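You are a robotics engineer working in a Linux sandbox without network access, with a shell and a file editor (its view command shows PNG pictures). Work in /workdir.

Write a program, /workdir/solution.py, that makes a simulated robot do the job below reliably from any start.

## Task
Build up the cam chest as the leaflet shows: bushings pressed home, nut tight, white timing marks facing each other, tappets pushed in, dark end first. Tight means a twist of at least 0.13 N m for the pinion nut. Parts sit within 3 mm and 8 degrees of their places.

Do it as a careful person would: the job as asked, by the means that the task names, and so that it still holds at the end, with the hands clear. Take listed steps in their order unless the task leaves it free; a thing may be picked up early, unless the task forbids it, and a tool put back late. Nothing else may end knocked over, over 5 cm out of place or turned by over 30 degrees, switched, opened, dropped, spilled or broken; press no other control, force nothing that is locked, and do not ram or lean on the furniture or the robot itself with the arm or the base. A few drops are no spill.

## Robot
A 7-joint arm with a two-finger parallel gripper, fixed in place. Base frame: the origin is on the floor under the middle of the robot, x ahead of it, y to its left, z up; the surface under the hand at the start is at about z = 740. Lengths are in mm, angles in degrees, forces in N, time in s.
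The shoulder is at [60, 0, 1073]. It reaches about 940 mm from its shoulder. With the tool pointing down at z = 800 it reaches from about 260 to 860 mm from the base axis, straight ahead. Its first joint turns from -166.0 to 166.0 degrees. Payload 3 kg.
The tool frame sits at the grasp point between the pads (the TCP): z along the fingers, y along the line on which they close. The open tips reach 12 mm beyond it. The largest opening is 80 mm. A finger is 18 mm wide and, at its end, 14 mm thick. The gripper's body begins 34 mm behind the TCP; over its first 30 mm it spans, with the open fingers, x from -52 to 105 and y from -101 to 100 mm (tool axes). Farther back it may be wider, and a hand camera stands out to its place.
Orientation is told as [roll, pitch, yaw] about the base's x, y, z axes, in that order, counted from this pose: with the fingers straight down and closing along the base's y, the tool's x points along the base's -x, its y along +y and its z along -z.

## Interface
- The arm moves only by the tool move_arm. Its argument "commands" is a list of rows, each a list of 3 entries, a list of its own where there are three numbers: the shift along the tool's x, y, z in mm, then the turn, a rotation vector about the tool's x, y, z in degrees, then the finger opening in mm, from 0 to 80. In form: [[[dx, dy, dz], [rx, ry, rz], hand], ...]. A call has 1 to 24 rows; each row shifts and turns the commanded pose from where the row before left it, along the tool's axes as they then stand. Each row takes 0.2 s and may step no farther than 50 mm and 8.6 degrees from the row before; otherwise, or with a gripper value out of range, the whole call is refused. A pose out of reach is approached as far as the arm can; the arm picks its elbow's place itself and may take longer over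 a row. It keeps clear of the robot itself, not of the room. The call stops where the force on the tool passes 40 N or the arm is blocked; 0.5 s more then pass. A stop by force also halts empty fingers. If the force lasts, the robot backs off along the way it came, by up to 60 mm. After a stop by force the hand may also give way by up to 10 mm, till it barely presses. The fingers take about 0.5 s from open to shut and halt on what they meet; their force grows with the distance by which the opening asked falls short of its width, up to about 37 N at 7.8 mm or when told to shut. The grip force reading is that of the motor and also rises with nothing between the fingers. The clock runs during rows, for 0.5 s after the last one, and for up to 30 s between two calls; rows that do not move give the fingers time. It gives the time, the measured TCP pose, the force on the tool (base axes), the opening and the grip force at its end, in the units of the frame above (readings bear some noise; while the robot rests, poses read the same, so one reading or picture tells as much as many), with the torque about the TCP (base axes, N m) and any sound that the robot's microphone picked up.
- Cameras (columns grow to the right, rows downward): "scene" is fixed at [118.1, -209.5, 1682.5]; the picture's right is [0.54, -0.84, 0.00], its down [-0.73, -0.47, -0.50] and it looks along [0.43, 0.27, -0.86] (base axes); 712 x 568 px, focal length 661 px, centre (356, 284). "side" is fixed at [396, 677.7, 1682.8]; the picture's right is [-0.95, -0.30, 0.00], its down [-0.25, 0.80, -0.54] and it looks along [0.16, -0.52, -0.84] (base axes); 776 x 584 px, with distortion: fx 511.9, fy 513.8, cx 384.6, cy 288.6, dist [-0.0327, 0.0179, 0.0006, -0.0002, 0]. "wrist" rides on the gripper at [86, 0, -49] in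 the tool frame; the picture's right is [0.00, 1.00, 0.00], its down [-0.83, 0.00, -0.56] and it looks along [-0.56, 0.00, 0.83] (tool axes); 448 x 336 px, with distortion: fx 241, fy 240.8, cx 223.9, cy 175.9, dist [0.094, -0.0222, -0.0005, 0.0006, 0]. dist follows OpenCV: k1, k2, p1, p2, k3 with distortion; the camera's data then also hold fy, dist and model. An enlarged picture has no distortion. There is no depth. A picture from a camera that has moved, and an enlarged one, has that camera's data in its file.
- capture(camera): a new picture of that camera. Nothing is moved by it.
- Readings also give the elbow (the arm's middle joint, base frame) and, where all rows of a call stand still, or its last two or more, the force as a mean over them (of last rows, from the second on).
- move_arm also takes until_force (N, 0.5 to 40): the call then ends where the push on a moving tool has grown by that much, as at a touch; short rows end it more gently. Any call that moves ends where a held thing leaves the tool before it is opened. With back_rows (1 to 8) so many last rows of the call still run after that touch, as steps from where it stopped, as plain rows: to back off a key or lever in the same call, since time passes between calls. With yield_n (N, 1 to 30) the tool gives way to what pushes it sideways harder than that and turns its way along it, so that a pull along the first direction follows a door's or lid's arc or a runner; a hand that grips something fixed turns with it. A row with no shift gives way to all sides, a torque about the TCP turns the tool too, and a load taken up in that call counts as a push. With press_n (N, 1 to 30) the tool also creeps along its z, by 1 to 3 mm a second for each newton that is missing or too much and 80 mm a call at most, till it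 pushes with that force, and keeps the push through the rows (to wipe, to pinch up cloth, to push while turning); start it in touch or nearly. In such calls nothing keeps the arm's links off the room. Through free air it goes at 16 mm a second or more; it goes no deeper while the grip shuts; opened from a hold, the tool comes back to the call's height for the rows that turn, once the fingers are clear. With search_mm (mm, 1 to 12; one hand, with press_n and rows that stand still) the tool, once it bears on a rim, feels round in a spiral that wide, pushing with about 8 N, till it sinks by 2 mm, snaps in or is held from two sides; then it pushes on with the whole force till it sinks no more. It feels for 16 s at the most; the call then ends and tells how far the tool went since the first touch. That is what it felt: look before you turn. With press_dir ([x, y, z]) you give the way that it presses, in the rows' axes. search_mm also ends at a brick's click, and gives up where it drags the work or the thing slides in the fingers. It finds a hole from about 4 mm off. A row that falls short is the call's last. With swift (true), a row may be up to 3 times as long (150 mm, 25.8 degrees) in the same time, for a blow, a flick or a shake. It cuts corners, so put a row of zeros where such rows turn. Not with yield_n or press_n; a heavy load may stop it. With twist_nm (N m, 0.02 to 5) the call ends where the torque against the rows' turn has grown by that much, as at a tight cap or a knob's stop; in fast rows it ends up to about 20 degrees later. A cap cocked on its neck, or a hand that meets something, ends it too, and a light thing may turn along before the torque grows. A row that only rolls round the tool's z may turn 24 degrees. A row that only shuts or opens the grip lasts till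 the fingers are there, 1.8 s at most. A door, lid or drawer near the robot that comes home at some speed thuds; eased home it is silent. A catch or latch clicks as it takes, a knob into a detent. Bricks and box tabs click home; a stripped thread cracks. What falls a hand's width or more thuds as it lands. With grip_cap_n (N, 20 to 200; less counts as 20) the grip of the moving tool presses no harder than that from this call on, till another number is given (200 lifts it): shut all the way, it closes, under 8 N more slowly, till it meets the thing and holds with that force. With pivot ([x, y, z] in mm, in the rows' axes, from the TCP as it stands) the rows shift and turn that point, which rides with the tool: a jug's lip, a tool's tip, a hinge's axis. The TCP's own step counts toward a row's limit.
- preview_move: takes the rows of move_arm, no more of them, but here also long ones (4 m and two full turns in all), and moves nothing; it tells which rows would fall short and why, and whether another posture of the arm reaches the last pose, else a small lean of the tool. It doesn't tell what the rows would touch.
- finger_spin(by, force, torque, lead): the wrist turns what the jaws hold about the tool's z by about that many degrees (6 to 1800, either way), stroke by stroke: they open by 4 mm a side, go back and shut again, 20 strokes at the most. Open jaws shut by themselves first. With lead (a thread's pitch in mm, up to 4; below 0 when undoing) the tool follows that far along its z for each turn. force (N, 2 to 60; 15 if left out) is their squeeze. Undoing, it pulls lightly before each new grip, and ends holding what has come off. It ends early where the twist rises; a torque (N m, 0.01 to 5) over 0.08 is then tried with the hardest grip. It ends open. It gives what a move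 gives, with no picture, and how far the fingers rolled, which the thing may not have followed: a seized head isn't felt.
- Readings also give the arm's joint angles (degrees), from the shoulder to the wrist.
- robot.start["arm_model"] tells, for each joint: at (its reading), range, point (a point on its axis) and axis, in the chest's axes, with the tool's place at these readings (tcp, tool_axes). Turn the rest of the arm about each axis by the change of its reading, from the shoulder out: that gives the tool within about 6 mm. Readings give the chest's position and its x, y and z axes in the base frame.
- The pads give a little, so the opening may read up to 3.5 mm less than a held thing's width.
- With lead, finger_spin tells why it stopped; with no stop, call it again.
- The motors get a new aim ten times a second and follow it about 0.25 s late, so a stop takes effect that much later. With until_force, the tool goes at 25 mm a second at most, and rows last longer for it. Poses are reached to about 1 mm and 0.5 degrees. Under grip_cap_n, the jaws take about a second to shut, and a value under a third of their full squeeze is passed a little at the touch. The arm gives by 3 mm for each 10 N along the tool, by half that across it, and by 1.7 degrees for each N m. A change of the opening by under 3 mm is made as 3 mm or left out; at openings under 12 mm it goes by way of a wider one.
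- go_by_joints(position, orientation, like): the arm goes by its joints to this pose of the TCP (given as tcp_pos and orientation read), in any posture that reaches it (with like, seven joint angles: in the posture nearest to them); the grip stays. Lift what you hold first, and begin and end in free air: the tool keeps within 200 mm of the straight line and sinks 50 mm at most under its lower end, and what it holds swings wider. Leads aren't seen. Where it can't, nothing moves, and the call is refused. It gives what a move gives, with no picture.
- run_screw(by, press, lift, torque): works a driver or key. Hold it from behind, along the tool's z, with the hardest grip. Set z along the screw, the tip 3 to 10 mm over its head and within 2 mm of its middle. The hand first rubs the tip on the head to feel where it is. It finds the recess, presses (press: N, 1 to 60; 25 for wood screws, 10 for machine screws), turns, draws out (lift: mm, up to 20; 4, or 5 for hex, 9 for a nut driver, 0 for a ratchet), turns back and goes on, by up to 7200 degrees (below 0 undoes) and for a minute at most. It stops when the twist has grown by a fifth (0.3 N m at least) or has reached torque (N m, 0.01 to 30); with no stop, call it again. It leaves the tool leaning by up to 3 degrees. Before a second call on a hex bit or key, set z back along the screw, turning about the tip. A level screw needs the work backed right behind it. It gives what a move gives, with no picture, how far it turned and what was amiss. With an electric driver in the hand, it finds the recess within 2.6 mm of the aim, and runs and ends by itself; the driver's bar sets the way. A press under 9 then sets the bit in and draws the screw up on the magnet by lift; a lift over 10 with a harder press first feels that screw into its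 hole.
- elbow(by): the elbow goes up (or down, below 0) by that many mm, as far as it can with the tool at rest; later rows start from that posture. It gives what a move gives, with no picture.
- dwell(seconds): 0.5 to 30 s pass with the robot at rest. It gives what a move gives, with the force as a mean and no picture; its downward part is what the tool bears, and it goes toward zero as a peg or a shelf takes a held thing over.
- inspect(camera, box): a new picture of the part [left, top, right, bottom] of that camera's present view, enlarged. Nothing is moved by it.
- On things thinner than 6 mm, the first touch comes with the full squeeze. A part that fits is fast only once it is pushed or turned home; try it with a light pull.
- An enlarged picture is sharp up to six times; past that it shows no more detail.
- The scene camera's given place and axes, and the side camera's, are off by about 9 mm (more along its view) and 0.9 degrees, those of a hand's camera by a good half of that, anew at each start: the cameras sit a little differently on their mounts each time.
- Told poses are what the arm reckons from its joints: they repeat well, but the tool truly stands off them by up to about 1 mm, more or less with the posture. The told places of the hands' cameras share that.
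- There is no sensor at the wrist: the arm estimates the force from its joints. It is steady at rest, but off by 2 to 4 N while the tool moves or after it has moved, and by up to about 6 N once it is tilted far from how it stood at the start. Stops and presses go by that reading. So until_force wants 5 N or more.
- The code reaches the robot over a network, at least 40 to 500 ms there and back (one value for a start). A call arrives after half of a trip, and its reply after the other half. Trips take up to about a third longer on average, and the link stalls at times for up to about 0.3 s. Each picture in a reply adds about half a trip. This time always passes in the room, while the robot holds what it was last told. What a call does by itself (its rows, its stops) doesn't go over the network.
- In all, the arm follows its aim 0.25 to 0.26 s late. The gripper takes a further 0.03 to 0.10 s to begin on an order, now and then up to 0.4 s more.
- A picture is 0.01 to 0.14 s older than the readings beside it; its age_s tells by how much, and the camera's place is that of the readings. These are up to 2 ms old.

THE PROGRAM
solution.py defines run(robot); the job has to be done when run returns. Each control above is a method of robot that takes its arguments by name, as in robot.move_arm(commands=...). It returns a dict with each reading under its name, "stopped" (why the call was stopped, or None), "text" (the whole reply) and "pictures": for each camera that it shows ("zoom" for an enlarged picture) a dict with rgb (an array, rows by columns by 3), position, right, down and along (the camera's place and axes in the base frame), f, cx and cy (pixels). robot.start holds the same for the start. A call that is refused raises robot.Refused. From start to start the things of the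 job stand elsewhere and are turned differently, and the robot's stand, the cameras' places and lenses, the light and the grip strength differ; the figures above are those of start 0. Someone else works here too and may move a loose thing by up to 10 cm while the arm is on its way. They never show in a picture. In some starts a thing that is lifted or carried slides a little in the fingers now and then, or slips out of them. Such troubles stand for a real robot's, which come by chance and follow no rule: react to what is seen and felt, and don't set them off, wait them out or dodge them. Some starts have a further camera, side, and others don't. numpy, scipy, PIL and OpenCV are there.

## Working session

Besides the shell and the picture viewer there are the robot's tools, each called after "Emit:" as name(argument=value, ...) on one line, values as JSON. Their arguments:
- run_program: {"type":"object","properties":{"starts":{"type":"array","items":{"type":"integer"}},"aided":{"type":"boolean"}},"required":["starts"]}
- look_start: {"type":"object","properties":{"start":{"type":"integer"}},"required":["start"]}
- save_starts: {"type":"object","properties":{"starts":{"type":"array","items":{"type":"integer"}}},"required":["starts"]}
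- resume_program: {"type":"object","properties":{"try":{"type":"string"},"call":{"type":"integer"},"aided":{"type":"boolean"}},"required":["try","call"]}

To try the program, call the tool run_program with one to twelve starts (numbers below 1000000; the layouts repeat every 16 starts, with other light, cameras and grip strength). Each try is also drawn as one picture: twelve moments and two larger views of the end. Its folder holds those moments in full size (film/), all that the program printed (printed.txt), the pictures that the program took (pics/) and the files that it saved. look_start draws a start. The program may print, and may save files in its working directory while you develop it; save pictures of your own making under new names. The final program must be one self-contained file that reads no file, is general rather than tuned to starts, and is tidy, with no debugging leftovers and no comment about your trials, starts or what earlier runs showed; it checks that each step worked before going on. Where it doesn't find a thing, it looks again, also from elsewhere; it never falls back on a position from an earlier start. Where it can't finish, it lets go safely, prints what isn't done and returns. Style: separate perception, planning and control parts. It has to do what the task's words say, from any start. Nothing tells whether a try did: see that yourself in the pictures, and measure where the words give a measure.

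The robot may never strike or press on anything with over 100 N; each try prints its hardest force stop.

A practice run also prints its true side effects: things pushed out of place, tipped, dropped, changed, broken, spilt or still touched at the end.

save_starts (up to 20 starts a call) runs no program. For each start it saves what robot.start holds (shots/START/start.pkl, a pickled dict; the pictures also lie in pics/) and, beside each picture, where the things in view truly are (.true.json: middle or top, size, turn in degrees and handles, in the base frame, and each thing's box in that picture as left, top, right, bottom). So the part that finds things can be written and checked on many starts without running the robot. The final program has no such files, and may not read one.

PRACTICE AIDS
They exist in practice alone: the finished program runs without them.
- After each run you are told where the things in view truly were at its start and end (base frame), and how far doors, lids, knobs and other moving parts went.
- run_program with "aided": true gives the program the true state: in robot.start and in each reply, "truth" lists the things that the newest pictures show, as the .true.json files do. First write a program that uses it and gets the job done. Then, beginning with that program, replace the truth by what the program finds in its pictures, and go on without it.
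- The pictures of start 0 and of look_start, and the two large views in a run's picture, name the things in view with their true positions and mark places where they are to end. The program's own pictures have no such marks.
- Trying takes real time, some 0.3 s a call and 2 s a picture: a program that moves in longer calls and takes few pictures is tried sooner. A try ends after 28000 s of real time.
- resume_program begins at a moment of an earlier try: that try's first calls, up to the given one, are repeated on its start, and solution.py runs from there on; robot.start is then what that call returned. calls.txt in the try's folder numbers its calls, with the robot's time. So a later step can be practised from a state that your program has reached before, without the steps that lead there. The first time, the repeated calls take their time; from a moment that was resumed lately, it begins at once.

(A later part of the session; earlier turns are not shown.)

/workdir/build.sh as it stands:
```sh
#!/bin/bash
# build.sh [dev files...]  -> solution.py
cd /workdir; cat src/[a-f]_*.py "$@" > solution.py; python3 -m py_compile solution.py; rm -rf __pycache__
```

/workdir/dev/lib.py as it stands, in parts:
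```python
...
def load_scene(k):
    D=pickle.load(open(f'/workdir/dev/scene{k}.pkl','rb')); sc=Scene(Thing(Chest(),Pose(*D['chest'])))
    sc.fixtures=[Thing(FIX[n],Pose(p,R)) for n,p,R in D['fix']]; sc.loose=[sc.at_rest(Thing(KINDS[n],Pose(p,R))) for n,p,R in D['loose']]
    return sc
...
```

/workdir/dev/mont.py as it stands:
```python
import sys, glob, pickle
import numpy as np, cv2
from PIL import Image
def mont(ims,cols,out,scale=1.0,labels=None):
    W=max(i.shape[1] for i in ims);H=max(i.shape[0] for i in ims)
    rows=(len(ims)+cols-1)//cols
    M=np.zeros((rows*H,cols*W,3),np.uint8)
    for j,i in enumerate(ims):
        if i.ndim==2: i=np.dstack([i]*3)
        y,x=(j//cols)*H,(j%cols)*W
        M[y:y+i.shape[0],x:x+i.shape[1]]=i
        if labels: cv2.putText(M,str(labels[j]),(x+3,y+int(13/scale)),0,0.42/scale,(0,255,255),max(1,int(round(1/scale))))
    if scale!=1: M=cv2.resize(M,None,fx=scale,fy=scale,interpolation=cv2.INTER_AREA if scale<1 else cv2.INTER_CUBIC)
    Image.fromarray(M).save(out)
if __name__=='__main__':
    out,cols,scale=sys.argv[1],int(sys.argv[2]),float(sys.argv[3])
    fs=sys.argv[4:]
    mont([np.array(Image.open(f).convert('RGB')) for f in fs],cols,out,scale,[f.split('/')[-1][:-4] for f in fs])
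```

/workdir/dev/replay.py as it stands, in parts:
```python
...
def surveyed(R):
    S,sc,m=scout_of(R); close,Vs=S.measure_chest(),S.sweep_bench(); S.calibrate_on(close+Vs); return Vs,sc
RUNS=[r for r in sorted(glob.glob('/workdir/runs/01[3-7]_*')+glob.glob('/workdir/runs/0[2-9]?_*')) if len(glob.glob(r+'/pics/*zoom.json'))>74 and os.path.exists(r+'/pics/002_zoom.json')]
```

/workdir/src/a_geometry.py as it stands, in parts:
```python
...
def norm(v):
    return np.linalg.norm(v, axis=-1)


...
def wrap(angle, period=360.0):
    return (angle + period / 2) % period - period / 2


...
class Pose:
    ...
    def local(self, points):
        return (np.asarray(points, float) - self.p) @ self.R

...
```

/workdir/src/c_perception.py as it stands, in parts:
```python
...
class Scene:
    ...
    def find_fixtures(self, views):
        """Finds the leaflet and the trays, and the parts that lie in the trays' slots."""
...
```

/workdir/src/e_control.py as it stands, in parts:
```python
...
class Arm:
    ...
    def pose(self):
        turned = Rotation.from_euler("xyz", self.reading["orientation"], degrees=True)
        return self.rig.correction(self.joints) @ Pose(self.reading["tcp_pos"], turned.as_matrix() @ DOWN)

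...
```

```bash
cd /workdir && sed -n 1,400p src/c*.py
```

```text
# ======================================================================================
# Perception
# ======================================================================================

class Rig:
    """The robot's own errors: what its joints' readings are off by, how the hand camera sits on its told place, and
    how that camera renders grey."""

    def __init__(self, kinematics):
        self.kinematics, self.offsets, self.mount = kinematics, np.zeros(7), Pose()
        self.white = np.float32([1, 0.85, 0.71])

    def correction(self, joints):
        """What takes a told pose of the hand to the true one in that posture."""
        return self.kinematics.forward(joints + self.offsets)[0] @ self.kinematics.forward(joints)[0].inverse()


def grain_of(image, strictness=1.0):
    """Each pixel's edge as a complex number: twice the direction across it, and a length from 0 (none) to 1."""
    across, down = (cv2.Sobel(image, cv2.CV_32F, *order, scale=1 / 8) for order in ((1, 0), (0, 1)))

    def total(product):
        return cv2.transform(product, np.ones((1, 3), np.float32))

    xx, yy, xy = total(across * across), total(down * down), total(across * down)
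    faint = strictness * (1.5 + 0.02 * np.sqrt(total(image * image)))
    grain = (xx - yy + 2j * xy) / (xx + yy + faint ** 2 + 0.3 * cv2.blur(xx + yy, (5, 5)))
    grain[[0, -1]] = grain[:, [0, -1]] = 0
    return grain.astype(np.complex64)


class View:
    """One undistorted picture of the hand camera."""

    def __init__(self, picture, rig, joints, opening):
        self.rgb = np.asarray(picture["rgb"], np.uint8)
        axes = np.array([picture["right"], picture["down"], picture["along"]], float).T
        self.told = Pose(picture["position"], Rotation.from_matrix(axes).as_matrix())
        self.rig, self.joints, self.opening = rig, joints, opening
        self.f = float(picture["f"])
        self.centre = vec(picture["cx"], picture["cy"]) - 0.5
        self.size = vec(self.rgb.shape[1], self.rgb.shape[0])
        self.locate()

    def locate(self):
        """Works out where the hand and the camera truly were, from what is now known of the rig."""
        self.tool = self.rig.correction(self.joints) @ self.told @ TOLD_CAMERA.inverse()
        self.camera = self.tool @ TOLD_CAMERA @ self.rig.mount
        self.fingers = [box.moved(self.tool) for box in finger_boxes(self.opening)]

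    @cached_property
    def smooth(self):
        return cv2.GaussianBlur(self.rgb.astype(np.float32), (0, 0), 0.8)

    @cached_property
    def grain(self):
        return grain_of(self.smooth) * self.clear_of(self.fingers)

    def clear_of(self, solids):
        """A mask of the pixels that show none of these solids."""
        coarse = np.stack(np.meshgrid(*(np.arange(1.5, n, 4) for n in self.size)), -1)
        points = (self.camera.p + 1000 * self.rays(coarse)).reshape(-1, 3)
        hidden = np.any([solid.hides(points, self.camera.p, 1) for solid in solids], 0).reshape(coarse.shape[:2])
        return cv2.resize(hidden.astype(np.float32), self.rgb.shape[1::-1]) == 0

    def project(self, points):
        local = self.camera.local(points)
        return self.centre + self.f * local[..., :2] / np.maximum(local[..., 2:], 1.0)

    def shows(self, pixels, border=3):
        return ((pixels >= border) & (pixels <= self.size - 1 - border)).all(-1)

    def scale(self, point):
        """Pixels per mm at that point."""
        return self.f / max(self.camera.local(point)[2], 1.0)

    def rays(self, pixels):
        flat = (np.asarray(pixels, float) - self.centre) / self.f
        return np.concatenate([flat, np.ones_like(flat[..., :1])], -1) @ self.camera.R.T

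    def onto_level(self, pixels, height):
        eye, rays = self.camera.p, self.rays(pixels)
        return eye + rays * (height - eye[2]) / np.minimum(rays[..., 2:], -1e-3)

    def sees(self, point, border=3, screens=()):
        return bool(self.shows(self.project(point), border)
                    and not any(solid.hides(point[None], self.camera.p)[0] for solid in [*self.fingers, *screens]))

    def agreement(self, pixels, normals, shifts):
        """How well the picture's grain follows these edges, for each shift of them: about 0 by chance, 1 at best."""
        stride = vec(1, self.size[0])
        places = (np.rint(pixels) @ stride).astype(int) + (np.rint(shifts) @ stride).astype(int)[:, None]
        grain = self.grain.take(places, mode="clip")
        wanted = (normals[:, 0] - 1j * normals[:, 1]) ** 2
        wanted -= wanted.sum() / max(len(wanted), 1)
        return (grain @ wanted.astype(np.complex64)).real / max(np.abs(wanted).sum(), 30)

    def sample(self, pixels):
        """The colours at an array (rows, columns, 2) of pixels."""
        pixels = pixels.astype(np.float32)
        return cv2.remap(self.smooth, pixels, None, cv2.INTER_LINEAR, borderMode=cv2.BORDER_REPLICATE)

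    def trace(self, shape, pose, screens=()):
        """The shape's visible edges: their points, their pixels and their normals in the picture."""
        eye = self.camera.p
        edges = unhidden(placed(shape.edges(pose.local(eye)), pose), eye, [*self.fingers, *screens], 0.7)
        pixels = self.project(edges[:, 0])
        along = unit(self.project(edges[:, 0] + 0.05 * edges[:, 1]) - pixels)
        keep = self.shows(pixels)
        return edges[keep, 0], pixels[keep], along[keep, ::-1] * (-1, 1)

    def nearest_edges(self, pixels, normals, reach):
        """Along each normal, the offset of the likeliest edge within about `reach` pixels, and a weight for it."""
        step = 0.5 if reach < 3 else 1.0
        offsets = np.arange(-np.ceil(2.5 * reach + 2), np.ceil(2.5 * reach + 2) + 0.1, step)
        line = pixels[:, None] + offsets[:, None] * normals[:, None]
        aside = 1.5 * normals[:, None, ::-1] * (-1, 1)
        left, middle, right = self.sample(line - aside), self.sample(line), self.sample(line + aside)
        profile = (left + middle + right) / 3
        across = norm(profile[:, 2:] - profile[:, :-2]) / (2 * step)
        along = norm(right - left)[:, 1:-1] / 3
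        faint = 2.0 + 0.025 * norm(profile[:, 1:-1])
        strength = across ** 2 / (across ** 2 + 3 * along ** 2 + faint ** 2)
        peak = (across[:, 1:-1] >= across[:, :-2]) & (across[:, 1:-1] > across[:, 2:])
        weights = peak * strength[:, 1:-1] * np.exp(-0.5 * (offsets[2:-2] / reach) ** 2)
        rows, best = np.arange(len(pixels)), weights.argmax(1)
        a, b, c = (across[rows, best + k] for k in range(3))
        between_samples = np.clip((a - c) / np.minimum(a - 2 * b + c, -1e-6), -1, 1)
        return offsets[best + 2] + 0.5 * step * between_samples, weights[rows, best]

    def misfit(self, shape, pose, reach, screens=()):
        """Edge points, the directions in which the picture would shift them, by how many mm, and weights."""
        points, pixels, normals = self.trace(shape, pose, screens)
        if len(points) == 0:
            return np.zeros((0, 3)), np.zeros((0, 3)), np.zeros(0), np.zeros(0)
        camera = self.camera
        scales = self.f / camera.local(points)[:, 2]
        offsets, weights = self.nearest_edges(pixels, normals, max(0.9, reach * scales.mean()))
        depthward = -((pixels - self.centre) * normals).sum(1) / self.f
        return points, np.c_[normals, depthward] @ camera.R.T, offsets / scales, weights


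def motion_rows(points, directions, about):
    """How far a shift (mm) and a turn (degrees) about a point carry each point along its direction."""
    return np.c_[directions, np.radians(np.cross(points - about, directions))]


def fit_pose(shape, pose, views, reaches, freedom, screens=(), about=None):
    """Moves a shape onto the edges in the views. Freedom: how far it may shift and turn in the axes of `about`.

    Gives the pose and its support: the share of the edges that the pictures bear out, in the weakest direction.
    """
    middle, size = pose @ shape.middle, norm(shape.lines[:, 0] - shape.middle).max()
    about = about or Pose(middle)
    before = [[solid for solid in screens if solid.hides(middle[None], view.camera.p, size)[0]] for view in views]
    stiffness = np.diag(1 / np.maximum(np.array(freedom, float), 1e-4) ** 2)
    moved = np.zeros(6)
    for reach in reaches:
        misfits = [view.misfit(shape, pose, reach, solids) for view, solids in zip(views, before)]
        if sum(len(misfit[0]) for misfit in misfits) < 10:
            return pose, 0.0
        points, directions, gaps, weights = map(np.concatenate, zip(*misfits))
        rows = motion_rows(about.local(points), directions @ about.R, moved[:3])
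        weighted = rows.T * weights / (3 * reach) ** 2
        step = np.linalg.solve(weighted @ rows + stiffness, weighted @ gaps - stiffness @ moved)
        pose = pose.turned(turn(about.R @ step[3:]), about @ moved[:3]).shifted(about.R @ step[:3])
        moved += step
    shares = np.linalg.solve(directions.T @ directions + np.eye(3),
                             directions.T * weights @ directions + weights.mean() * np.eye(3))
    return pose, float(np.linalg.eigvals(shares).real.min()) * min(1, len(points) / 40)


def calibrate_roughly(chest, pose, sightings, rig):
    """Makes the chest's poses as spotted in single views agree, by moving the camera's mount."""
    marks = np.array([*chest.patches.values(), *(vec(x, y, chest.WALL_TOP) for x, y in chest.BOSSES)])
    seen = [(view, view.project(spotted @ marks)) for view, spotted in sightings]

    def unpack(x):
        rig.mount = Pose(x[4:7], turn(x[7:]))
        for view, _ in seen:
            view.locate()
        return Pose(pose.p + x[:3], yawed(x[3]) @ pose.R)

    def misses(x):
        points = unpack(x) @ marks
        return np.concatenate([(view.project(points) - pixels).ravel() for view, pixels in seen]
                              + [x / vec(20, 20, 10, 5, 8, 8, 8, 0.7, 0.7, 0.7)])

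    return unpack(least_squares(misses, np.zeros(10), loss="soft_l1").x)


def calibrate(chest, pose, views, rig):
    """Fits the chest's pose, the camera's mount and the joints' offsets together to views from several sides."""
    def equations(view, reach):
        points, directions, gaps, weights = view.misfit(chest, pose, reach)
        _, pivots, axes = rig.kinematics.forward(view.joints)
        by_joints = [motion_rows(points, directions, pivot)[:, 3:] @ axis for pivot, axis in zip(pivots, axes)]
        by_mount = motion_rows(view.camera.local(points), directions @ view.camera.R, 0)
        return np.c_[motion_rows(points, directions, pose.p), -by_mount, -np.transpose(by_joints)], gaps, weights

    stiffness = np.diag(1 / vec(20, 20, 5, 1e-3, 1e-3, 5, 8, 8, 8, 1, 1, 1, *[0.1] * 7) ** 2)
    for reach in (6, 6, 5, 5, 4, 4, 3, 3, 2, 2, 1.5, 1, 1, 0.7, 0.5, 0.4, 0.4):
        rows, gaps, weights = map(np.concatenate, zip(*(equations(view, reach) for view in views)))
        weighted = rows.T * weights / (3 * reach) ** 2
        pull = stiffness @ np.r_[np.zeros(12), rig.offsets]
        step = np.linalg.solve(weighted @ rows + stiffness, weighted @ gaps - pull)
        pose = pose.turned(turn(step[3:6]), pose.p).shifted(step[:3])
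        rig.mount, rig.offsets = rig.mount @ Pose(step[6:9], turn(step[9:12])), rig.offsets + step[12:]
        for view in views:
            view.locate()
    return pose, float(weights.mean())


PAINTS = ("red", "yellow", "green", "blue")
COLOURS = {
    "red": ((-16, 16), (0.4, 1)), "yellow": ((38, 64), (0.45, 1)),
    "green": ((80, 165), (0.22, 1)), "blue": ((195, 255), (0.3, 1)),
    "bronze": ((15, 41), (0.42, 1)), "brass": ((39, 70), (0.3, 1)), "steel": ((0, 360), (0, 0.42)),
}


def colour_mask(rgb, name):
    """Where an image has that colour's range of hue and saturation."""
    hue, saturation, value = cv2.split(cv2.cvtColor(np.asarray(rgb, np.float32) / 255, cv2.COLOR_RGB2HSV))
    (low, high), (palest, deepest) = COLOURS[name]
    return ((hue - low) % 360 <= high - low) & (saturation >= palest) & (saturation <= deepest) & (value > 0.06)


def colour_spots(view, name, height, smallest, largest):
    """Where spots of that colour and area (in square mm) would lie at that height."""
    mask = colour_mask(view.smooth / view.rig.white, name)
    _, _, stats, middles = cv2.connectedComponentsWithStats(mask.astype(np.uint8))
    spots = view.onto_level(middles[1:], height)
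    return [spot for spot, area in zip(spots, stats[1:, cv2.CC_STAT_AREA])
            if smallest < area / view.scale(spot) ** 2 < largest]


def spot_chest(chest, view, bench):
    """The chest's rough pose from the pattern of its four coloured patches, or None."""
    spots = {name: colour_spots(view, name, bench + chest.BLOCK_TOP, 40, 450) for name in PAINTS}
    eye, best, best_count = view.camera.p, None, 2.2
    for one, other in itertools.combinations(PAINTS, 2):
        span = chest.patches[other] - chest.patches[one]
        for a, b in itertools.product(spots[one], spots[other]):
            scale = norm(b - a) / norm(span)
            if abs(scale - 1) < 0.2:
                R = yawed(heading(b - a) - heading(span))
                pose = Pose(eye + (a - eye) / scale - R @ chest.patches[one], R)
                misses = [norm(eye + (spots[name] - eye) / scale - pose @ patch).min()
                          for name, patch in chest.patches.items() if spots[name]]
                if (count := np.exp(-np.square(misses) / 100).sum()) > best_count:
                    best, best_count = pose, count
    if best is None:
        return None
    pose, support = fit_pose(chest, best, [view], (5, 4, 3, 2, 1.5, 1, 1), (20, 20, 20, 0, 0, 5))
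    return pose if support > 0.28 else None


def guess_chest(overview, bench):
    """A first guess at the chest: on the bench where the fixed camera looks."""
    eye, gaze = np.array(overview["position"]), np.array(overview["along"])
    place = eye + gaze * (bench - eye[2]) / gaze[2]
    return Thing(Chest(), Pose(place, yawed(heading(place))))


def grain_map(views, frame, low, high, height, cell):
    """The views' mean grain on a level plane: columns run along the frame's x, rows along its y."""
    size = tuple(np.ceil((np.array(high) - low) / cell).astype(int).tolist())
    total, count = np.zeros(size[::-1], np.complex64), np.full(size[::-1], 0.5, np.float32)
    for view in views:
        camera = view.camera
        plane = np.c_[cell * camera.R.T @ frame.R[:, :2], camera.local(frame @ vec(*low, height))]
        to_picture = np.r_[view.f * plane[:2] + np.outer(view.centre, plane[2]), plane[2:]]
        flags = cv2.INTER_LINEAR | cv2.WARP_INVERSE_MAP
        clear = view.clear_of(view.fingers).astype(np.uint8)
        seen = cv2.erode(cv2.warpPerspective(clear, to_picture, size, flags=flags), None)
        left, top, width, depth = cv2.boundingRect(seen)
        if min(width, depth) > 5:
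            part = np.s_[top:top + depth, left:left + width]
            total[part] += seen[part] * grain_of(cv2.warpPerspective(view.smooth, to_picture, size, flags=flags)[part])
            count += seen
    return total / count


def find_fixture(fixture, views, frame, low, high, yaws, taken=()):
    """A fixture where it is likeliest between two corners of a frame on the bench, away from those taken."""
    cell, reach = 2.0, int(norm(fixture.outlines[0][:, 0, :2]).max() / 2) + 2
    grains = [grain_map(views, frame, low, high, outline[0, 0, 2], cell) for outline in fixture.outlines]
    grain = cv2.copyMakeBorder(np.dstack(grains).view(np.float32), *[reach] * 4, cv2.BORDER_CONSTANT)
    best = best_yaw = 0
    for yaw in yaws:
        stencil = np.zeros((2 * reach + 1, 2 * reach + 1, len(grains)), np.complex64)
        for layer, outline in enumerate(fixture.outlines):
            points, tangents = placed(outline, Pose(R=yawed(yaw))).transpose(1, 2, 0)
            columns, rows = np.rint(points[:2] / cell).astype(int) + reach
            np.add.at(stencil, (rows, columns, layer), (tangents[1] - 1j * tangents[0]) ** 2 / len(outline))
        score = cv2.matchTemplate(grain, stencil.view(np.float32), cv2.TM_CCORR)
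        best, best_yaw = np.maximum(score, best), np.where(score > best, yaw, best_yaw)
    poses = [frame @ Pose((*(low + cell * pixel), 0), yawed(best_yaw[pixel[1], pixel[0]] + flip))
             for pixel in peaks(best, 12, 0.05) for flip in (0, 180)]
    poses = [pose for pose in poses if all(other.solids[0].distance(pose.p) > 15 for other in taken)]

    def best_fit(starts):
        fits = []
        for pose in starts:
            near = [view for view in views if view.shows(view.project(pose @ fixture.lines[::10, 0])).mean() > 0.2]
            fits.append(Thing(fixture, *fit_pose(fixture, pose, near, (3, 2, 1, 1), (8, 8, 0, 0, 0, 3))))
        return max(fits, key=lambda fit: fit.support)

    rough = best_fit([pose @ Pose(y * EY) for pose in poses[:6] or [frame] for y in (0, -9, 9, -18, 18)]).pose
    count = int(fixture.solids[0].half[1] / 8)
    rough = best_fit([rough @ Pose(8 * i * EY) for i in range(-count, count + 1)]).pose
    return best_fit([rough @ Pose((x, y, 0)) for x, y in itertools.product((0, -8, 8), repeat=2)])


def follow_tray(tray, views, screens):
    """A tray where the views show its plate, if that plainly isn't where it was."""
    plate = Fixture(tray.kind.name, [], tray.kind.outlines[:1])
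    views = [view for view in views if len(view.trace(plate, tray.pose, screens)[0]) > 25]
    if len(views) < 2:
        return tray
    fits = [fit_pose(plate, tray.pose @ Pose((x, y, 0)), views, (2, 1.5, 1, 0.6), (4, 4, 0, 0, 0, 3), screens)
            for x, y in itertools.product((0, -6, 6, -12, 12, -18, 18), repeat=2)]
    pose, support = max(fits, key=lambda fit: fit[1])
    return replace(tray, pose=pose) if support > 2 * fits[0][1] + 0.15 else tray


def peaks(score, spacing, least):
    """The pixels with the highest scores, best first, no two nearer than the spacing."""
    score, found = score.astype(np.float32), []
    while (best := cv2.minMaxLoc(score))[1] > least:
        found.append(best[3])
        cv2.circle(score, best[3], int(spacing), least - 1, -1)
    return np.array(found, int).reshape(-1, 2)


def busy_spots(view, height, known):
    """Pixels round which edges of all directions gather, as at a small part, away from the known solids."""
    scale = view.scale(view.onto_level(view.size / 2, height))
    clear = view.clear_of([*known, *view.fingers])
    grain = grain_of(view.smooth, 2.0)
    grain *= np.abs(grain) * clear
    layers = np.dstack([grain.real, grain.imag, np.abs(grain)])
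    real, imaginary, size = cv2.split(cv2.GaussianBlur(layers, (0, 0), 7 * scale))
    busy = size - np.hypot(real, imaginary)
    return peaks(busy * (busy > 0.85 * ndimage.maximum_filter(busy, int(9 * scale))), 16 * scale, 0.045)


def spots_round(view, place, radius):
    """Evenly spread pixels within about that many mm of a place."""
    steps = np.arange(-radius, radius + 1, 20)
    pixels = view.project(place) + view.scale(place) * np.array(list(itertools.product(steps, steps)))
    return pixels[view.shows(pixels)]


def spin_by_marks(kind, pose, views, screens=()):
    """Turns a gear about its axis till its white marks lie where the views show them. Also gives how plain they are."""
    angles = np.arange(360.0)
    spots = (np.array(kind.mark_radii)[:, None, None] * level(angles) + (kind.face[1] + 0.3) * EZ).reshape(-1, 3)
    total, count = np.zeros(360), np.full(360, 0.5)
    for view in views:
        eye, pixels = view.camera.p, view.project(pose @ spots).reshape(-1, 360, 2)
        solids = [*Thing(kind, pose).solids, *view.fingers, *screens]
        hidden = np.any([solid.hides(pose @ spots, eye) for solid in solids], 0)
        seen = (view.shows(pixels) & ~hidden.reshape(-1, 360)).all(0)
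        pale = np.log((view.sample(pixels) / view.rig.white).min(-1) + 8)
        contrast = pale - np.maximum(np.roll(pale, 14, 1), np.roll(pale, -14, 1))
        total += seen * np.sort(contrast, 0)[:3].mean(0).clip(0)
        count += seen
    white = ndimage.gaussian_filter1d(total / count, 3, mode="wrap")
    evidence = white - 0.25 * white.max() * (1 - 0.5 / count)
    score = sum(np.interp(angles + mark, angles, evidence, period=360) for mark in kind.marks)
    spin = angles[score.argmax()]
    return pose @ Pose(R=yawed(spin)), score.max() - score[np.abs(wrap(angles - spin)) > 20].max()


def marked_side(kind, pose, views, screens):
    """A gear whose two sides differ only by a mark, turned over if the side that should bear it is seen bare."""
    def evidence(way):
        facing = np.mean([np.clip(2 * unit(view.camera.p - way.p) @ way.axis, 0, 1) for view in views] or 0)
        return spin_by_marks(kind, way, views, screens)[1] - 0.15 * facing

    return max(pose, pose @ Pose(kind.length * EZ, turn(180 * level(kind.marks[0]))), key=evidence)


def placed_along(kind, pose, views):
    """A part that is easily misplaced along its axis or end for end, where the views agree best with it."""
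    options = []
    for way in (pose, pose @ Pose(kind.length * EZ, turn(180 * EX))):
        traces = [(view, *view.trace(kind, way)) for view in views]
        for shift in np.outer(0.7 * np.arange(-kind.length, kind.length), way.axis):
            score = sum(view.agreement(view.project(points + shift), normals, np.zeros((1, 2)))[0]
                        for view, points, _, normals in traces)
            options.append((score, way.shifted(shift)))
    return max(options, key=lambda option: option[0])[1]


def fit_part(kind, pose, views, screens=(), freedom=(4, 4, 4, 15, 15, 15), about=None, spin_known=False):
```

```bash
cd /workdir && sed -n 400,700p src/c*.py
```

```text
def fit_part(kind, pose, views, screens=(), freedom=(4, 4, 4, 15, 15, 15), about=None, spin_known=False):
    """A part at its exact pose, from a rough one."""
    pose, _ = fit_pose(kind, pose, views, (2.5, 2, 1.5, 1.5, 1, 1), freedom, screens, about)
    starts = [pose]
    if kind.marks and pose.axis[2] > -0.1:
        starts = [pose] * spin_known + [spin_by_marks(kind, pose, views, screens)[0]]
    fits = [fit_pose(kind, start, views, (1.5, 1, 0.7, 0.5, 0.4, 0.4), freedom, screens, about) for start in starts]
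    return Thing(kind, *max(fits, key=lambda fit: fit[1]))


def sight_in_hand(kind, hold, contact, view, screens):
    """A held part's pose in the tool's frame, as a view shows it. It may have slid or turned between the pads.

    One view tells little of distances along its line of sight, so any but an upright slide counts only if it is plain.
    """
    held = view.tool @ hold
    pads = Pose(held @ contact, view.tool.R @ turn(heading(view.tool.R[2, ::-2]) * EY))
    if len(view.trace(kind, held, screens)[0]) < 40:
        return hold

    def best_fit(starts, slide):
        starts = [held.turned(turn(pitch * pads.R[:, 1]), pads.p).shifted(pads.R @ (aside, 0, up))
                  for aside, up, pitch in starts]
        freedom = (slide, 0.15, 3, 0.5, 6, 2)
        fits = [fit_pose(kind, start, [view], (2.5, 2, 1.5, 1, 1, 0.7, 0.5, 0.4), freedom, screens, pads)
                for start in starts]
        return max(((support - 0.004 * norm(pose.p - held.p) - 0.003 * angle_between(pose.axis, held.axis), pose)
                    for pose, support in fits), key=lambda found: found[0])

    merit, pose = best_fit(itertools.product([0], (0, 3, -3, -6, -9), [0]), 0.3)
    freer = best_fit(itertools.product([0], (0, -4, 4), (0, -10, 10)), 4)
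    if max(merit, freer[0]) < Finder.SURE:
        freer = best_fit(itertools.product((-7, 0, 7), (-9, -3, 3, 9), range(-45, 46, 15)), 4)
    if freer[0] > merit + 0.07:
        merit, pose = freer
    return view.tool.inverse() @ pose if merit > Finder.PRESENT else hold


def rest_axes(kind, tilt):
    """The ways that a part may be turned when it rests with this tilt."""
    if tilt % 180 == 0:
        return [turn(tilt * EY) @ yawed(spin) for spin in kind.spins]
    yaws = range(0, 180 if kind.reversible and tilt == 90 else 360, 12 if 30 < tilt < 150 else 24)
    return [yawed(yaw) @ turn(tilt * EY) @ yawed(30) for yaw in yaws]


def hunch_at(kind, tilt, view, pixel, ground, reach=12):
    """The resting pose near that pixel that agrees best with one view, and its score."""
    axes, anchor = rest_axes(kind, tilt), kind.face[1] * EZ if kind.colour in PAINTS else kind.middle
    rise = ((axes[0] @ anchor)[2] - kind.lowest(axes[0])) * EZ
    spot = ground.hit(view.camera.p - rise, view.rays(pixel)) + rise
    scale = view.scale(spot)
    steps = np.arange(-int(reach * scale), int(reach * scale) + 1, 2 if scale * kind.radius > 22 else 1)
    shifts = np.stack(np.meshgrid(steps, steps), -1).reshape(-1, 2)
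    best = (-1.0, None)
    for R in axes:
        _, pixels, normals = view.trace(kind, Pose(spot - R @ anchor, R))
        every = 1 + len(pixels) // 90
        scores = view.agreement(pixels[::every], normals[::every], shifts)
        if scores.max() > best[0]:
            best = (scores.max(), Pose(view.onto_level(pixel + shifts[scores.argmax()], spot[2]) - R @ anchor, R))
    return best


def sweep(kind, pose, view, views, screens, bench):
    """Slides a pose found in one view along its line of sight till the other views agree best with it."""
    middle = pose @ kind.middle
    sight = view.camera.p - middle
    lifts = np.arange(max(-24, round(bench - pose.p[2] - kind.lowest(pose.R)) - 6), 46)[:, None] * sight / sight[2]
    scores, count = np.zeros(len(lifts)), 0.5
    for other in views:
        if norm(other.told.p - view.told.p) > 20 and other.sees(middle, 8, screens):
            _, pixels, normals = other.trace(kind, pose)
            scores += other.agreement(pixels, normals, other.project(middle + lifts) - other.project(middle))
            count += 1
    best = (scores - 0.002 * np.abs(lifts[:, 2])).argmax()
    return scores[best] / count, pose.shifted(lifts[best])


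def has_its_colour(kind, pose, views):
    """Whether the part's face has its colour in half of the views. Tipped metal mirrors the bench, so it passes."""
    if kind.colour not in PAINTS and pose.axis[2] < 0.7:
        return True
    votes = []
    for view in views:
        spots = unhidden(ring((kind.face[1] + 0.1) * EZ, kind.face[0]), pose.local(view.camera.p), kind.solids)
        pixels = view.project(unhidden(placed(spots, pose), view.camera.p, view.fingers)[:, 0])
        if view.shows(pixels).sum() > 5:
            colour = np.median(view.sample(pixels[view.shows(pixels)][None]), 1, keepdims=True)
            votes += [colour_mask(colour / view.rig.white, kind.colour).item()] * bool(colour.max() < 250)
    return 2 * sum(votes) >= len(votes)


def credit(kind, pose, views, screens):
    """How far a fit's support can be trusted: fully only if several views show much of the part, in its colour."""
    shares = [len(view.trace(kind, pose, screens)[0]) / len(kind.edges(pose.local(view.camera.p))) for view in views]
    return min(1.0, np.minimum(shares, 0.55).sum() / 0.8) * (1.0 if has_its_colour(kind, pose, views) else 0.5)


def make_out(kind, pose, views, screens):
    """A part that is thought to be at about that pose, with as much support as can be trusted."""
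    part = fit_part(kind, pose, views, screens)
    if kind is PINION:
        part = fit_part(kind, marked_side(kind, part.pose, views, screens), views, screens)
    elif kind in (BUSHING, TAPPET):
        rival = fit_part(kind, placed_along(kind, part.pose, views), views, screens)
        part = max(part, rival, key=lambda fit: fit.support)
    return replace(part, support=part.support * credit(kind, part.pose, views, screens))


def balance_white(chest, pose, views, rig):
    """Takes the bare metal between the chest's coloured patches as grey."""
    spots = pose @ np.array([seat @ vec(-48.3, y, chest.BLOCK_TOP) for seat in chest.SEATS.values() for y in (-14, 14)])
    colours = np.vstack([view.sample(view.project(spots)[None])[0][[view.sees(spot) for spot in spots]]
                         for view in views])
    rig.white = np.median(colours / colours.max(1, keepdims=True).clip(1), 0)


class Ground:
    """What a lost part may have come down on: the bench, the chest and the parts that are in it."""

    def __init__(self, scene):
        self.levels = scene.bench + np.arange(104, -1, -2)
        self.obstacles = Obstacles([solid for thing in (scene.chest, *scene.fitted) for solid in thing.solids])

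    def hit(self, start, way=-EZ):
        points = start + np.outer((self.levels - start[2]) / min(way[2], -1e-3), way)
        return points[np.r_[(self.obstacles.distances(points[:-1]) == 0).any(0), True].argmax()]


class Scene:
    """What is known to be on the bench."""

    LOW, HIGH = (-280, -520), (330, 530)

    def __init__(self, chest):
        self.chest, self.fixtures, self.loose, self.fitted = chest, [], [], []

    @property
    def bench(self):
        return self.chest.pose.p[2]

    def missing(self, kind):
        return NEEDED[kind] - sum(part.kind is kind for part in self.loose + self.fitted)

    def loose_ones(self, kind):
        return [part for part in self.loose if part.kind is kind]

    def is_in_chest(self, part):
        return self.chest.kind.SPACE.distance(self.chest.pose.local(part.middle)) < 0

    def forget(self, part):
        self.loose.remove(min(self.loose, key=lambda known: norm(known.middle - part.middle)))

    def parts_solids(self, but=()):
        return [solid for part in self.loose + self.fitted if part not in but for solid in part.solids]

    def solids(self, but=()):
        return [solid for thing in (self.chest, *self.fixtures) for solid in thing.solids] + self.parts_solids(but)

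    def at_rest(self, part):
        """A fitted pose made square to the bench if it nearly is, and kept out of it."""
        pose, tilt = part.pose, angle_between(part.pose.axis, EZ)
        if abs(wrap(tilt, 90)) < 5:
            square = yawed(heading(pose.axis)) @ turn((tilt - wrap(tilt, 90)) * EY) @ EZ
            pose = pose.turned(swing(pose.axis, square), pose @ (part.kind.face[1] * EZ))
        return Thing(part.kind, pose.raised(max(0, self.bench - pose.p[2] - part.kind.lowest(pose.R))), part.support)

    def screens(self):
        """The large solids that may hide a part."""
        return [solid.moved(self.chest.pose) for solid in self.chest.kind.screens] + self.cards()

    def cards(self):
        return [thing.solids[0] for thing in self.fixtures if thing.kind is LEAFLET]

    def refit(self, part, views):
        """A part at the pose that fresh views give it."""
        screens = self.screens() + self.parts_solids(but=[part])
        return self.at_rest(fit_part(part.kind, part.pose, views, screens, (3, 3, 0.5, 2, 2, 6), spin_known=True))

    def showing(self, part, views):
        """The views that have a part's place in plain sight."""
        screens = self.screens() + self.parts_solids(but=[part])
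        return [view for view in views if view.sees(part.middle, 30, screens)]

    def still_there(self, part, views):
        seen = self.refit(part, views)
        return seen.support > Finder.PRESENT and norm(seen.middle - part.middle) < 4

    def recount(self, views):
        """Follows the trays that have been nudged, and forgets the parts whose places are seen empty."""
        self.fixtures = [follow_tray(thing, views, self.screens()) if thing.kind in TRAYS else thing
                         for thing in self.fixtures]
        self.loose = [part for part in self.loose
                      if len(near := self.showing(part, views)) < 2 or self.still_there(part, near)]

    def lined_up(self, part, way, views):
        """A part as the views show it in that place or up to some way out of it, or None."""
        kind, home, screens = part.kind, part.pose, self.screens() + self.parts_solids()
        freedom = (0.2, 0.2, 3, 0.5, 0.5, 6)
        seen = max((fit_part(kind, home @ Pose(out * EZ, yawed(spin)), views, screens, freedom, home, spin_known=True)
                    for out in np.arange(0, way, 4) for spin in kind.spins), key=lambda fit: fit.support)
        return seen if seen.support > Finder.PRESENT else None

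    def find_fixtures(self, views):
        """Finds the leaflet and the trays, and the parts that lie in the trays' slots."""
        frame = self.chest.pose
        self.fixtures = [find_fixture(LEAFLET, views, frame, (120, -350), (350, 350), np.arange(-30, 30, 0.7))]
        for fixture in TRAYS:
            found = find_fixture(fixture, views, frame, self.LOW, self.HIGH, range(0, 180, 3), self.fixtures)
            self.fixtures.append(found)
            for pose in [found.pose @ slot for slot in fixture.slots]:
                near = [view for view in views if view.sees(pose.p)]
                part = fit_part(fixture.load, pose, near, freedom=(3, 3, 2, 3, 3, 3))
                if part.support > Finder.PRESENT:
                    self.loose.append(self.at_rest(part))


class Finder:
    """Looks in a set of views for the parts that a scene is missing: at the busy spots, and all round a place."""

    SURE, PRESENT, DOUBTFUL = 0.41, 0.33, 0.2

    def __init__(self, scene, views, place=None, radius=0):
        self.scene, self.views, self.screens, self.ground = scene, views, scene.screens(), Ground(scene)
        self.hints = [(view, pixel) for view in views if place is not None
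                      for pixel in spots_round(view, place, radius)]
        self.spots = {view: busy_spots(view, scene.bench + 10, self.screens) for view in views}
        self.pass_over(scene.parts_solids())

    def pass_over(self, solids):
        """Drops the busy spots that these solids account for."""
        for view, solid in itertools.product(self.views, solids):
            pixels = self.spots[view]
            self.spots[view] = pixels[~solid.hides(view.onto_level(pixels, self.scene.bench), view.camera.p, 7)]

    def leads(self, kind, tilt):
        if kind.colour in PAINTS and tilt < 80:
            return [(view, view.project(spot)) for view in self.views
                    for spot in colour_spots(view, kind.colour, self.scene.bench + 45, 150, 3500)
                    if view.sees(spot, 0, self.scene.cards())]
        return [(view, pixel) for view, pixels in self.spots.items() for pixel in pixels] + self.hints

    def candidates(self, kind, tilt):
        """Parts of that kind that seem to rest with about that tilt, best supported first."""
        hunches = [(*hunch_at(kind, tilt, view, pixel, self.ground), view) for view, pixel in self.leads(kind, tilt)]
        swept = [(score, *sweep(kind, pose, view, self.views, self.screens, self.scene.bench))
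                 for score, pose, view in sorted(hunches, key=lambda hunch: -hunch[0])[:60]]
        parts, screens = [], self.screens + self.scene.parts_solids()
        for _, _, pose in sorted(swept, key=lambda hunch: -hunch[0] - 1.5 * hunch[1]):
            middle = pose @ kind.middle
            earlier = [part.support for part in parts if norm(part.middle - middle) < 10]
            is_open = len(earlier) < 3 and max(earlier, default=0) < 0.48
            if len(parts) < 12 and is_open and not self.is_known(Thing(kind, pose)):
                near = [view for view in self.views if view.sees(middle, 5, self.screens)]
                parts.append(make_out(kind, pose, near, screens))
        return sorted(parts, key=lambda part: -part.support)

    def is_known(self, part):
        return any(known.kind is part.kind and norm(known.middle - part.middle) < 6
                   for known in self.scene.loose + self.scene.fitted)

    def is_new(self, part):
        """Whether a part takes up room that nothing else does."""
        scene = self.scene
        solids = [*scene.chest.solids, *scene.parts_solids(), *(fixture.solids[0] for fixture in scene.fixtures)]
        room = min(2, part.kind.length - 4)
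        return not self.is_known(part) and all(solid.distance(part.middle) > room for solid in solids)

    def take_stock(self):
        """Adds the missing parts that the views show beyond doubt to the scene, and gives the doubtful ones."""
        doubtful = []
        for rank, kind in itertools.product(range(5), NEEDED):
            if rank < len(kind.tilts) and self.scene.missing(kind):
                for part in self.candidates(kind, kind.tilts[rank]):
                    if part.support > self.SURE and self.scene.missing(kind) and self.is_new(part):
                        self.scene.loose.append(self.scene.at_rest(part))
                        self.pass_over(part.solids)
                    elif part.support > self.DOUBTFUL:
                        doubtful.append(part)
        return sorted(filter(self.is_new, doubtful), key=lambda part: -part.support)
```

```bash
cd /workdir && cat dev/lib.py && cat dev/two.sh && cat > dev/t49.py <<'EOF'
# t49.py k m : fixtures + stock of every m-th logged survey, compared with the layout's reference scene
from replay import *
import time
k,m=int(sys.argv[1]),int(sys.argv[2])
runs=[r for r in RUNS if len(sys.argv)<4 or any(r.endswith(a) for a in sys.argv[3:])]
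for R in runs[k::m]:
    n=int(R.split('start')[1]); t=time.process_time()
    try:
        Vs,sc=surveyed(R); sc.find_fixtures(Vs)
    except Exception as e:
        print(R[-12:],'EXC',repr(e)); continue
    ref=load_scene(n%16)
    out=[]
    for a,b in zip(sc.fixtures,ref.fixtures):
        pa,pb=sc.chest.pose.local(a.pose.p),ref.chest.pose.local(b.pose.p)
        out.append('%s %.0f/%.0f(%.2f)'%(a.kind.name[:4],norm(pa-pb),wrap(a.pose.yaw-sc.chest.pose.yaw-b.pose.yaw+ref.chest.pose.yaw,180),a.support))
    print(R[-12:],'L%d'%(n%16),' '.join(out),len(sc.loose),'%.0fs'%(time.process_time()-t),flush=True)
EOF
cd dev && ./two.sh "t49.py 0 2 020_start77 020_start78 020_start76 020_start79" "t49.py 1 2 020_start77 020_start78 020_start76 020_start79" 200
```

```text
import glob,pickle,time,json,sys,os
for f in sorted(glob.glob('/workdir/src/[a-z]*.py')): exec(compile(open(f).read(),f,'exec'))
from mont import mont
np.set_printoptions(suppress=True,precision=2,linewidth=160)
K0=Kinematics(pickle.load(open('/workdir/shots/1/start.pkl','rb')))
def rig_of(D):
    m=Rig(K0); m.mount=Pose(*D['mount']); m.white=D.get('white',m.white); m.offsets=D.get('offsets',m.offsets); return m
def view_of(l,m):
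    p,R=l['told']; return View(dict(rgb=cv2.imdecode(l['jpg'],1),position=p,right=R[:,0],down=R[:,1],along=R[:,2],f=l['f'],cx=l['centre'][0]+.5,cy=l['centre'][1]+.5),m,l.get('q',K0.at),l['opening'])
SURV=sorted(glob.glob('/workdir/runs/00[678]_start*'),key=lambda r:int(r.split('start')[1])%16)
def load(run):
    D=pickle.load(open(run+'/log.pkl','rb')); m=rig_of(D)
    Vs=[View(l['pic'],m,K0.at,l['opening']) for l in D['log']]
    for v,l in zip(Vs,D['log']): v.tag=l['tag']
    cp=Pose(*D['chest'])
    if run in SURV: C=pickle.load(open('/workdir/dev/cal.pkl','rb'))[SURV.index(run)]; cp=Pose(*C['chest']); m.mount=Pose(*C['mount']); [v.locate() for v in Vs]; balance_white(Chest(),cp,[v for v in Vs if v.tag=='cal'],m)
    return Vs,D['log'],cp,m
def mosaic(Vs,cp,z,res,X=(-330,400),Y=(-560,600)):
    xs=np.arange(X[1],X[0],-res); ys=np.arange(Y[1],Y[0],-res)
    P=cp@np.stack([*np.meshgrid(xs,ys,indexing='ij'),np.full((len(xs),len(ys)),z)],-1)
    out=np.zeros(P.shape,np.uint8); best=np.full(P.shape[:2],1e9)
    for v in Vs:
        uv=v.project(P); d=norm((P-v.camera.p)[...,:2]); l=v.camera.local(P)
        ok=v.shows(uv)&(d<best)&~((l[...,1]/l[...,2]>.3)&(np.abs(l[...,0]/l[...,2])>.27))
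        im=cv2.remap(v.rgb,uv.astype(np.float32),None,cv2.INTER_LINEAR); out[ok]=im[ok]; best[ok]=d[ok]
    return out
def overlay(v,things,k=1,crop=None,col=(0,255,255)):
    im=cv2.resize(v.rgb,None,fx=k,fy=k,interpolation=cv2.INTER_CUBIC)
    for t in things:
        for u,w in ((v.trace(t.kind,t.pose)[1]+.5)*k-.5).round().astype(int): im[w,u]=col
    if crop:
        c=((v.project(things[0].middle)+.5)*k).astype(int); im=cv2.getRectSubPix(im,(crop,crop),(float(c[0])+.5,float(c[1])+.5))
    return im
KINDS={k.name:k for k in [*GEARS.values(),BUSHING,WORM,PINION,NUT,SHIM,TAPPET]}
FIX={f.name:f for f in [LEAFLET,*TRAYS]}
def load_scene(k):
    D=pickle.load(open(f'/workdir/dev/scene{k}.pkl','rb')); sc=Scene(Thing(Chest(),Pose(*D['chest'])))
    sc.fixtures=[Thing(FIX[n],Pose(p,R)) for n,p,R in D['fix']]; sc.loose=[sc.at_rest(Thing(KINDS[n],Pose(p,R))) for n,p,R in D['loose']]
    return sc
def load_run(run):
    D=pickle.load(open(sorted(glob.glob(f"/workdir/runs/{run}*"),key=len)[0]+'/log.pkl','rb')); m=rig_of(D); Vs=[]
    for i,l in enumerate(D['log']):
        v=view_of(l,m); v.n=i; v.call=l['call']; Vs.append(v)
    return Vs,D['ev']
def th(t): return Thing({**KINDS,**FIX}[t[0]],Pose(t[1],t[2]),t[3])
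def scn(D):
    sc=Scene(Thing(Chest(),Pose(*D['chest']))); sc.fixtures,sc.loose,sc.fitted=([th(t) for t in D[k]] for k in('fix','loose','fitted')); return sc
#!/bin/bash
# two.sh "args1" "args2"
cd /workdir/dev; (OMP_NUM_THREADS=1 timeout 570 python3 -u $1 > /tmp/a.txt 2>&1 &  OMP_NUM_THREADS=1 timeout 570 python3 -u $2 > /tmp/b.txt 2>&1; wait); cat /tmp/a.txt /tmp/b.txt | sed -E 's/ +/ /g; s/\[ /[/g' | cut -c1-${3:-200}
/020_start76 L12 leaf 0/-0(0.73) tapp 0/0(0.55) shim 0/-0(0.71) gear 0/-0(0.77) bush 0/0(0.55) worm 0/-0(0.54) 8 67s
/020_start78 L14 leaf 1/0(0.69) tapp 0/0(0.54) shim 1/0(0.72) gear 0/0(0.74) bush 1/0(0.61) worm 1/0(0.52) 8 65s
/020_start77 L13 leaf 0/0(0.74) tapp 0/-0(0.51) shim 0/-0(0.67) gear 0/-0(0.65) bush 0/-0(0.50) worm 0/0(0.50) 8 64s
/020_start79 L15 leaf 0/-0(0.73) tapp 0/0(0.57) shim 0/-0(0.75) gear 0/-0(0.73) bush 1/-0(0.57) worm 0/-0(0.57) 8 67s
```

```bash
cd /workdir/dev && (OMP_NUM_THREADS=1 nohup timeout 3000 python3 -u t49.py 0 2 > /tmp/f0.txt 2>&1 &) ; cd /workdir && ./build.sh dev/dbg.py && cat dev/dbg.py
```

```text
# ---- dev wrapper ----
import sys, pickle, time, traceback, os
np.set_printoptions(suppress=True, precision=2, linewidth=170)
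_LOG=[]; _N=[0,0]; _S={}
def _wrap(cls,name,fn):
    old=getattr(cls,name); setattr(cls,name,lambda *a,**k: fn(old,*a,**k))
def _call(old,s,control,aim=None,**k):
    if time.time()-_S.setdefault('t0',time.time())>_S.get('cap',5400): raise RuntimeError('dev time cap')
    try: ok=old(s,control,aim,**k)
    except Refusal as e: print('REFUSED',e,s.joints.round(),np.round(k.get('like',0))); raise
    r=s.reading; _N[0]+=1
    extra={a:b for a,b in k.items() if a not in('commands','position','orientation','like')}
    who='/'.join(f.name for f in traceback.extract_stack()[-9:-2] if f.name not in('<lambda>','<genexpr>','follow','line','run','do_step','carry_out','manages','finish','see_home','<listcomp>','jump','swing_to','ever_wider','reaches') and not f.name.startswith('_'))
    more=[f'{a}={b}'[:(45 if 'as much as was' in str(b) else 400)] for a,b in r.items() if a not in _S['keys'] and not a.startswith(('joints allow','mean force'))]
    print('    #%d %.0fs'%(_N[0],r['clock']),who,list(extra.values()) or '',s.pose.p,'e',aim and (s.pose.p-aim.p).round(1),'F',r['contact_force'],'op',r['opening'],r['finger_force'],*more,r['text'].replace('\n','; ') if control=='finger_spin' else '', r['stopped'] if r['stopped'] and not more else '')
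    return ok
_wrap(Arm,'call',_call)
def _zoom(old,s,*a):
    v=old(s,*a); _N[0]+=1; v.n=len(_LOG)
    _LOG.append(dict(jpg=cv2.imencode('.png',v.rgb)[1],told=(v.told.p,v.told.R),f=v.f,centre=v.centre,p=s.pose.p,R=s.pose.R,opening=s.opening,q=s.joints,call=_N[0])); return v
_wrap(Arm,'zoom',_zoom)
def _ov(tag,v,things):
    im=cv2.resize(v.rgb,None,fx=1.5,fy=1.5,interpolation=cv2.INTER_CUBIC)
    for t,col in zip(things,((0,255,255),(255,0,255))):
        for u,w in ((v.trace(t.kind,t.pose)[1]+.5)*1.5-.5).round().astype(int): im[w:w+2,u:u+2]=col
    cv2.putText(im,'%d %s %.2f'%(v.n,tag,things[0].support),(5,22),0,.7,(255,255,255),2); os.makedirs('ov',exist_ok=True); cv2.imwrite('ov/%03d_%s.jpg'%(v.n,tag),im[...,::-1])
_EV=[]
def _th(t): return (t.kind.name,t.pose.p,t.pose.R,t.support)
def _sc(s): return dict(chest=(s.chest.pose.p,s.chest.pose.R),fix=[_th(t) for t in s.fixtures],loose=[_th(t) for t in s.loose],fitted=[_th(t) for t in s.fitted])
def _refit(old,s,part,views):
    r=old(s,part,views); print('  refit',part.kind.name,[v.n for v in views],'d',r.middle-part.middle,turn_of(r.pose.R@part.pose.R.T).round(1),'sup %.2f'%r.support); _ov('refit',views[-1],[r])
    _EV.append(dict(ev='refit',views=[v.n for v in views],part=_th(part),scene=_sc(s))); return r
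_wrap(Scene,'refit',_refit)
_FITS=[]
_fp=fit_pose
def fit_pose(*a,**k):
    r=_fp(*a,**k); _FITS.append(r); del _FITS[:-200]; return r
_PARTS=[]
_fpa=fit_part
def fit_part(*a,**k):
    r=_fpa(*a,**k); _PARTS.append(r); del _PARTS[:-200]; return r
_sih=sight_in_hand
def sight_in_hand(kind,hold,c,view,screens):
    _FITS.clear(); r=_sih(kind,hold,c,view,screens); T=view.tool.inverse(); _FITS.extend([(view.tool@hold,-1)]*6*(not _FITS)); b=max(_FITS[5:],key=lambda f:f[1])
    d=lambda h:'%s %s'%((h@c-hold@c).round(1),turn_of(h.R@hold.R.T).round(1))
    print('  inhand',kind.name,view.n,'at',(r@c).round(1),'d',d(r),'sup %.2f'%max(f[1] for f in _FITS[:5]),'| free',d(T@b[0]),'%.2f'%b[1],len(_FITS)); _ov('hand',view,[Thing(kind,view.tool@r,b[1])])
    _EV.append(dict(ev='hand',views=[view.n],part=_th(Thing(kind,hold)),contact=c,scene=_sc(_S['scene']))); return r
def _home(old,s,part,way,views):
    _PARTS.clear(); r=old(s,part,way,views); b=max(_PARTS,key=lambda f:f.support); b=(b.pose,b.support)
    print('  HOME',bool(Step('',part.kind,part.pose,0).is_home(r)),part.kind.name,[v.n for v in views],part.pose.local(b[0].p),turn_of(part.pose.R.T@b[0].R).round(1),'%.2f'%b[1])
    if views: _ov('home',views[-1],[Thing(part.kind,*b)])
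    _EV.append(dict(ev='home',views=[v.n for v in views],part=_th(part),scene=_sc(s))); return r
_wrap(Scene,'lined_up',_home)
def _finit(old,s,scene,views,place=None,radius=0): old(s,scene,views,place,radius); s.args=(place,radius)
_wrap(Finder,'__init__',_finit)
def _d(sc,p): return '%s(%d,%d,%d t%d %.2f)'%(p.kind.name[:4],*sc.chest.pose.local(p.middle),angle_between(p.pose.axis,EZ),p.support)
def _stock(old,s):
    _EV.append(dict(ev='stock',args=s.args,views=[v.n for v in s.views],scene=_sc(s.scene)))
    n=len(s.scene.loose); t=time.process_time(); r=old(s); print('  stock',[v.n for v in s.views][:1],len(s.views),'r%d'%s.args[1],'%.0fs'%(time.process_time()-t),*[_d(s.scene,p) for p in s.scene.loose[n:]],'| doubt',*[_d(s.scene,p) for p in r if s.scene.missing(p.kind)][:4]); return r
_wrap(Finder,'take_stock',_stock)
def _plan(old,s,step):
    _EV.append(dict(ev='plan',call=_N[0],scene=_sc(s.scene))); t=time.process_time(); m=old(s,step); _S['scene']=s.scene
    print('  plan',m and _d(s.scene,m.part),'%.0fs'%(time.process_time()-t),'lee%d'%s.leeway,('DRAG',int(angle_between(m.tool.axis,-EZ)),(m.way[-1]@s.scene.chest.pose.R).round()) if isinstance(m,Drag) else m and (m.part.kind.name,'picktilt %d'%angle_between((m.part.pose@m.hold.inverse()).axis,-EZ),'lean %d'%round(heading(m.hold.axis[[2,0]]*(-1,1))),'bite %.1f'%(12-(m.hold@m.grip.point)[2])+' END'*m.grip.endwise+(' h%d skew%d as%d'%(m.grip.height,m.grip.skew,m.grip.aside))*(m.grip is not GRIPS[m.part.kind][0]),'final' if m.final else ('stage',s.scene.chest.pose.local(m.target.p).round(),m.tilt))); return m
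_wrap(Planner,'plan',_plan)
_cal=calibrate
def calibrate(c,p,v,rig):
    p,s=_cal(c,p,v,rig); print('  cal',p.p,'yaw %.2f sup %.2f'%(p.yaw,s),rig.mount.p,turn_of(rig.mount.R),rig.offsets); return p,s
_do=do_step
def do_step(step,*a):
    print('STEP',step.name,'cpu %.0f'%time.process_time()); return _do(step,*a)
def _init(old,s,*a): old(s,*a); _S['arm']=s
_wrap(Arm,'__init__',_init)
_run=run
def run(robot):
    real=sys.stdout; sys.stdout=open('out.txt','w',buffering=1); _S['keys']=set(robot.start)|{'truth'}; t=time.time()
    try: _run(robot); print('FINISHED')
    except Exception: traceback.print_exc(file=sys.stdout)
    a=_S['arm']; print('real %.0f cpu %.0f clock %.0f'%(time.time()-t,time.process_time(),a.reading['clock']))
    pickle.dump(dict(log=_LOG,ev=_EV,mount=(a.rig.mount.p,a.rig.mount.R),white=a.rig.white,offsets=a.rig.offsets),open('log.pkl','wb')); sys.stdout=real
```

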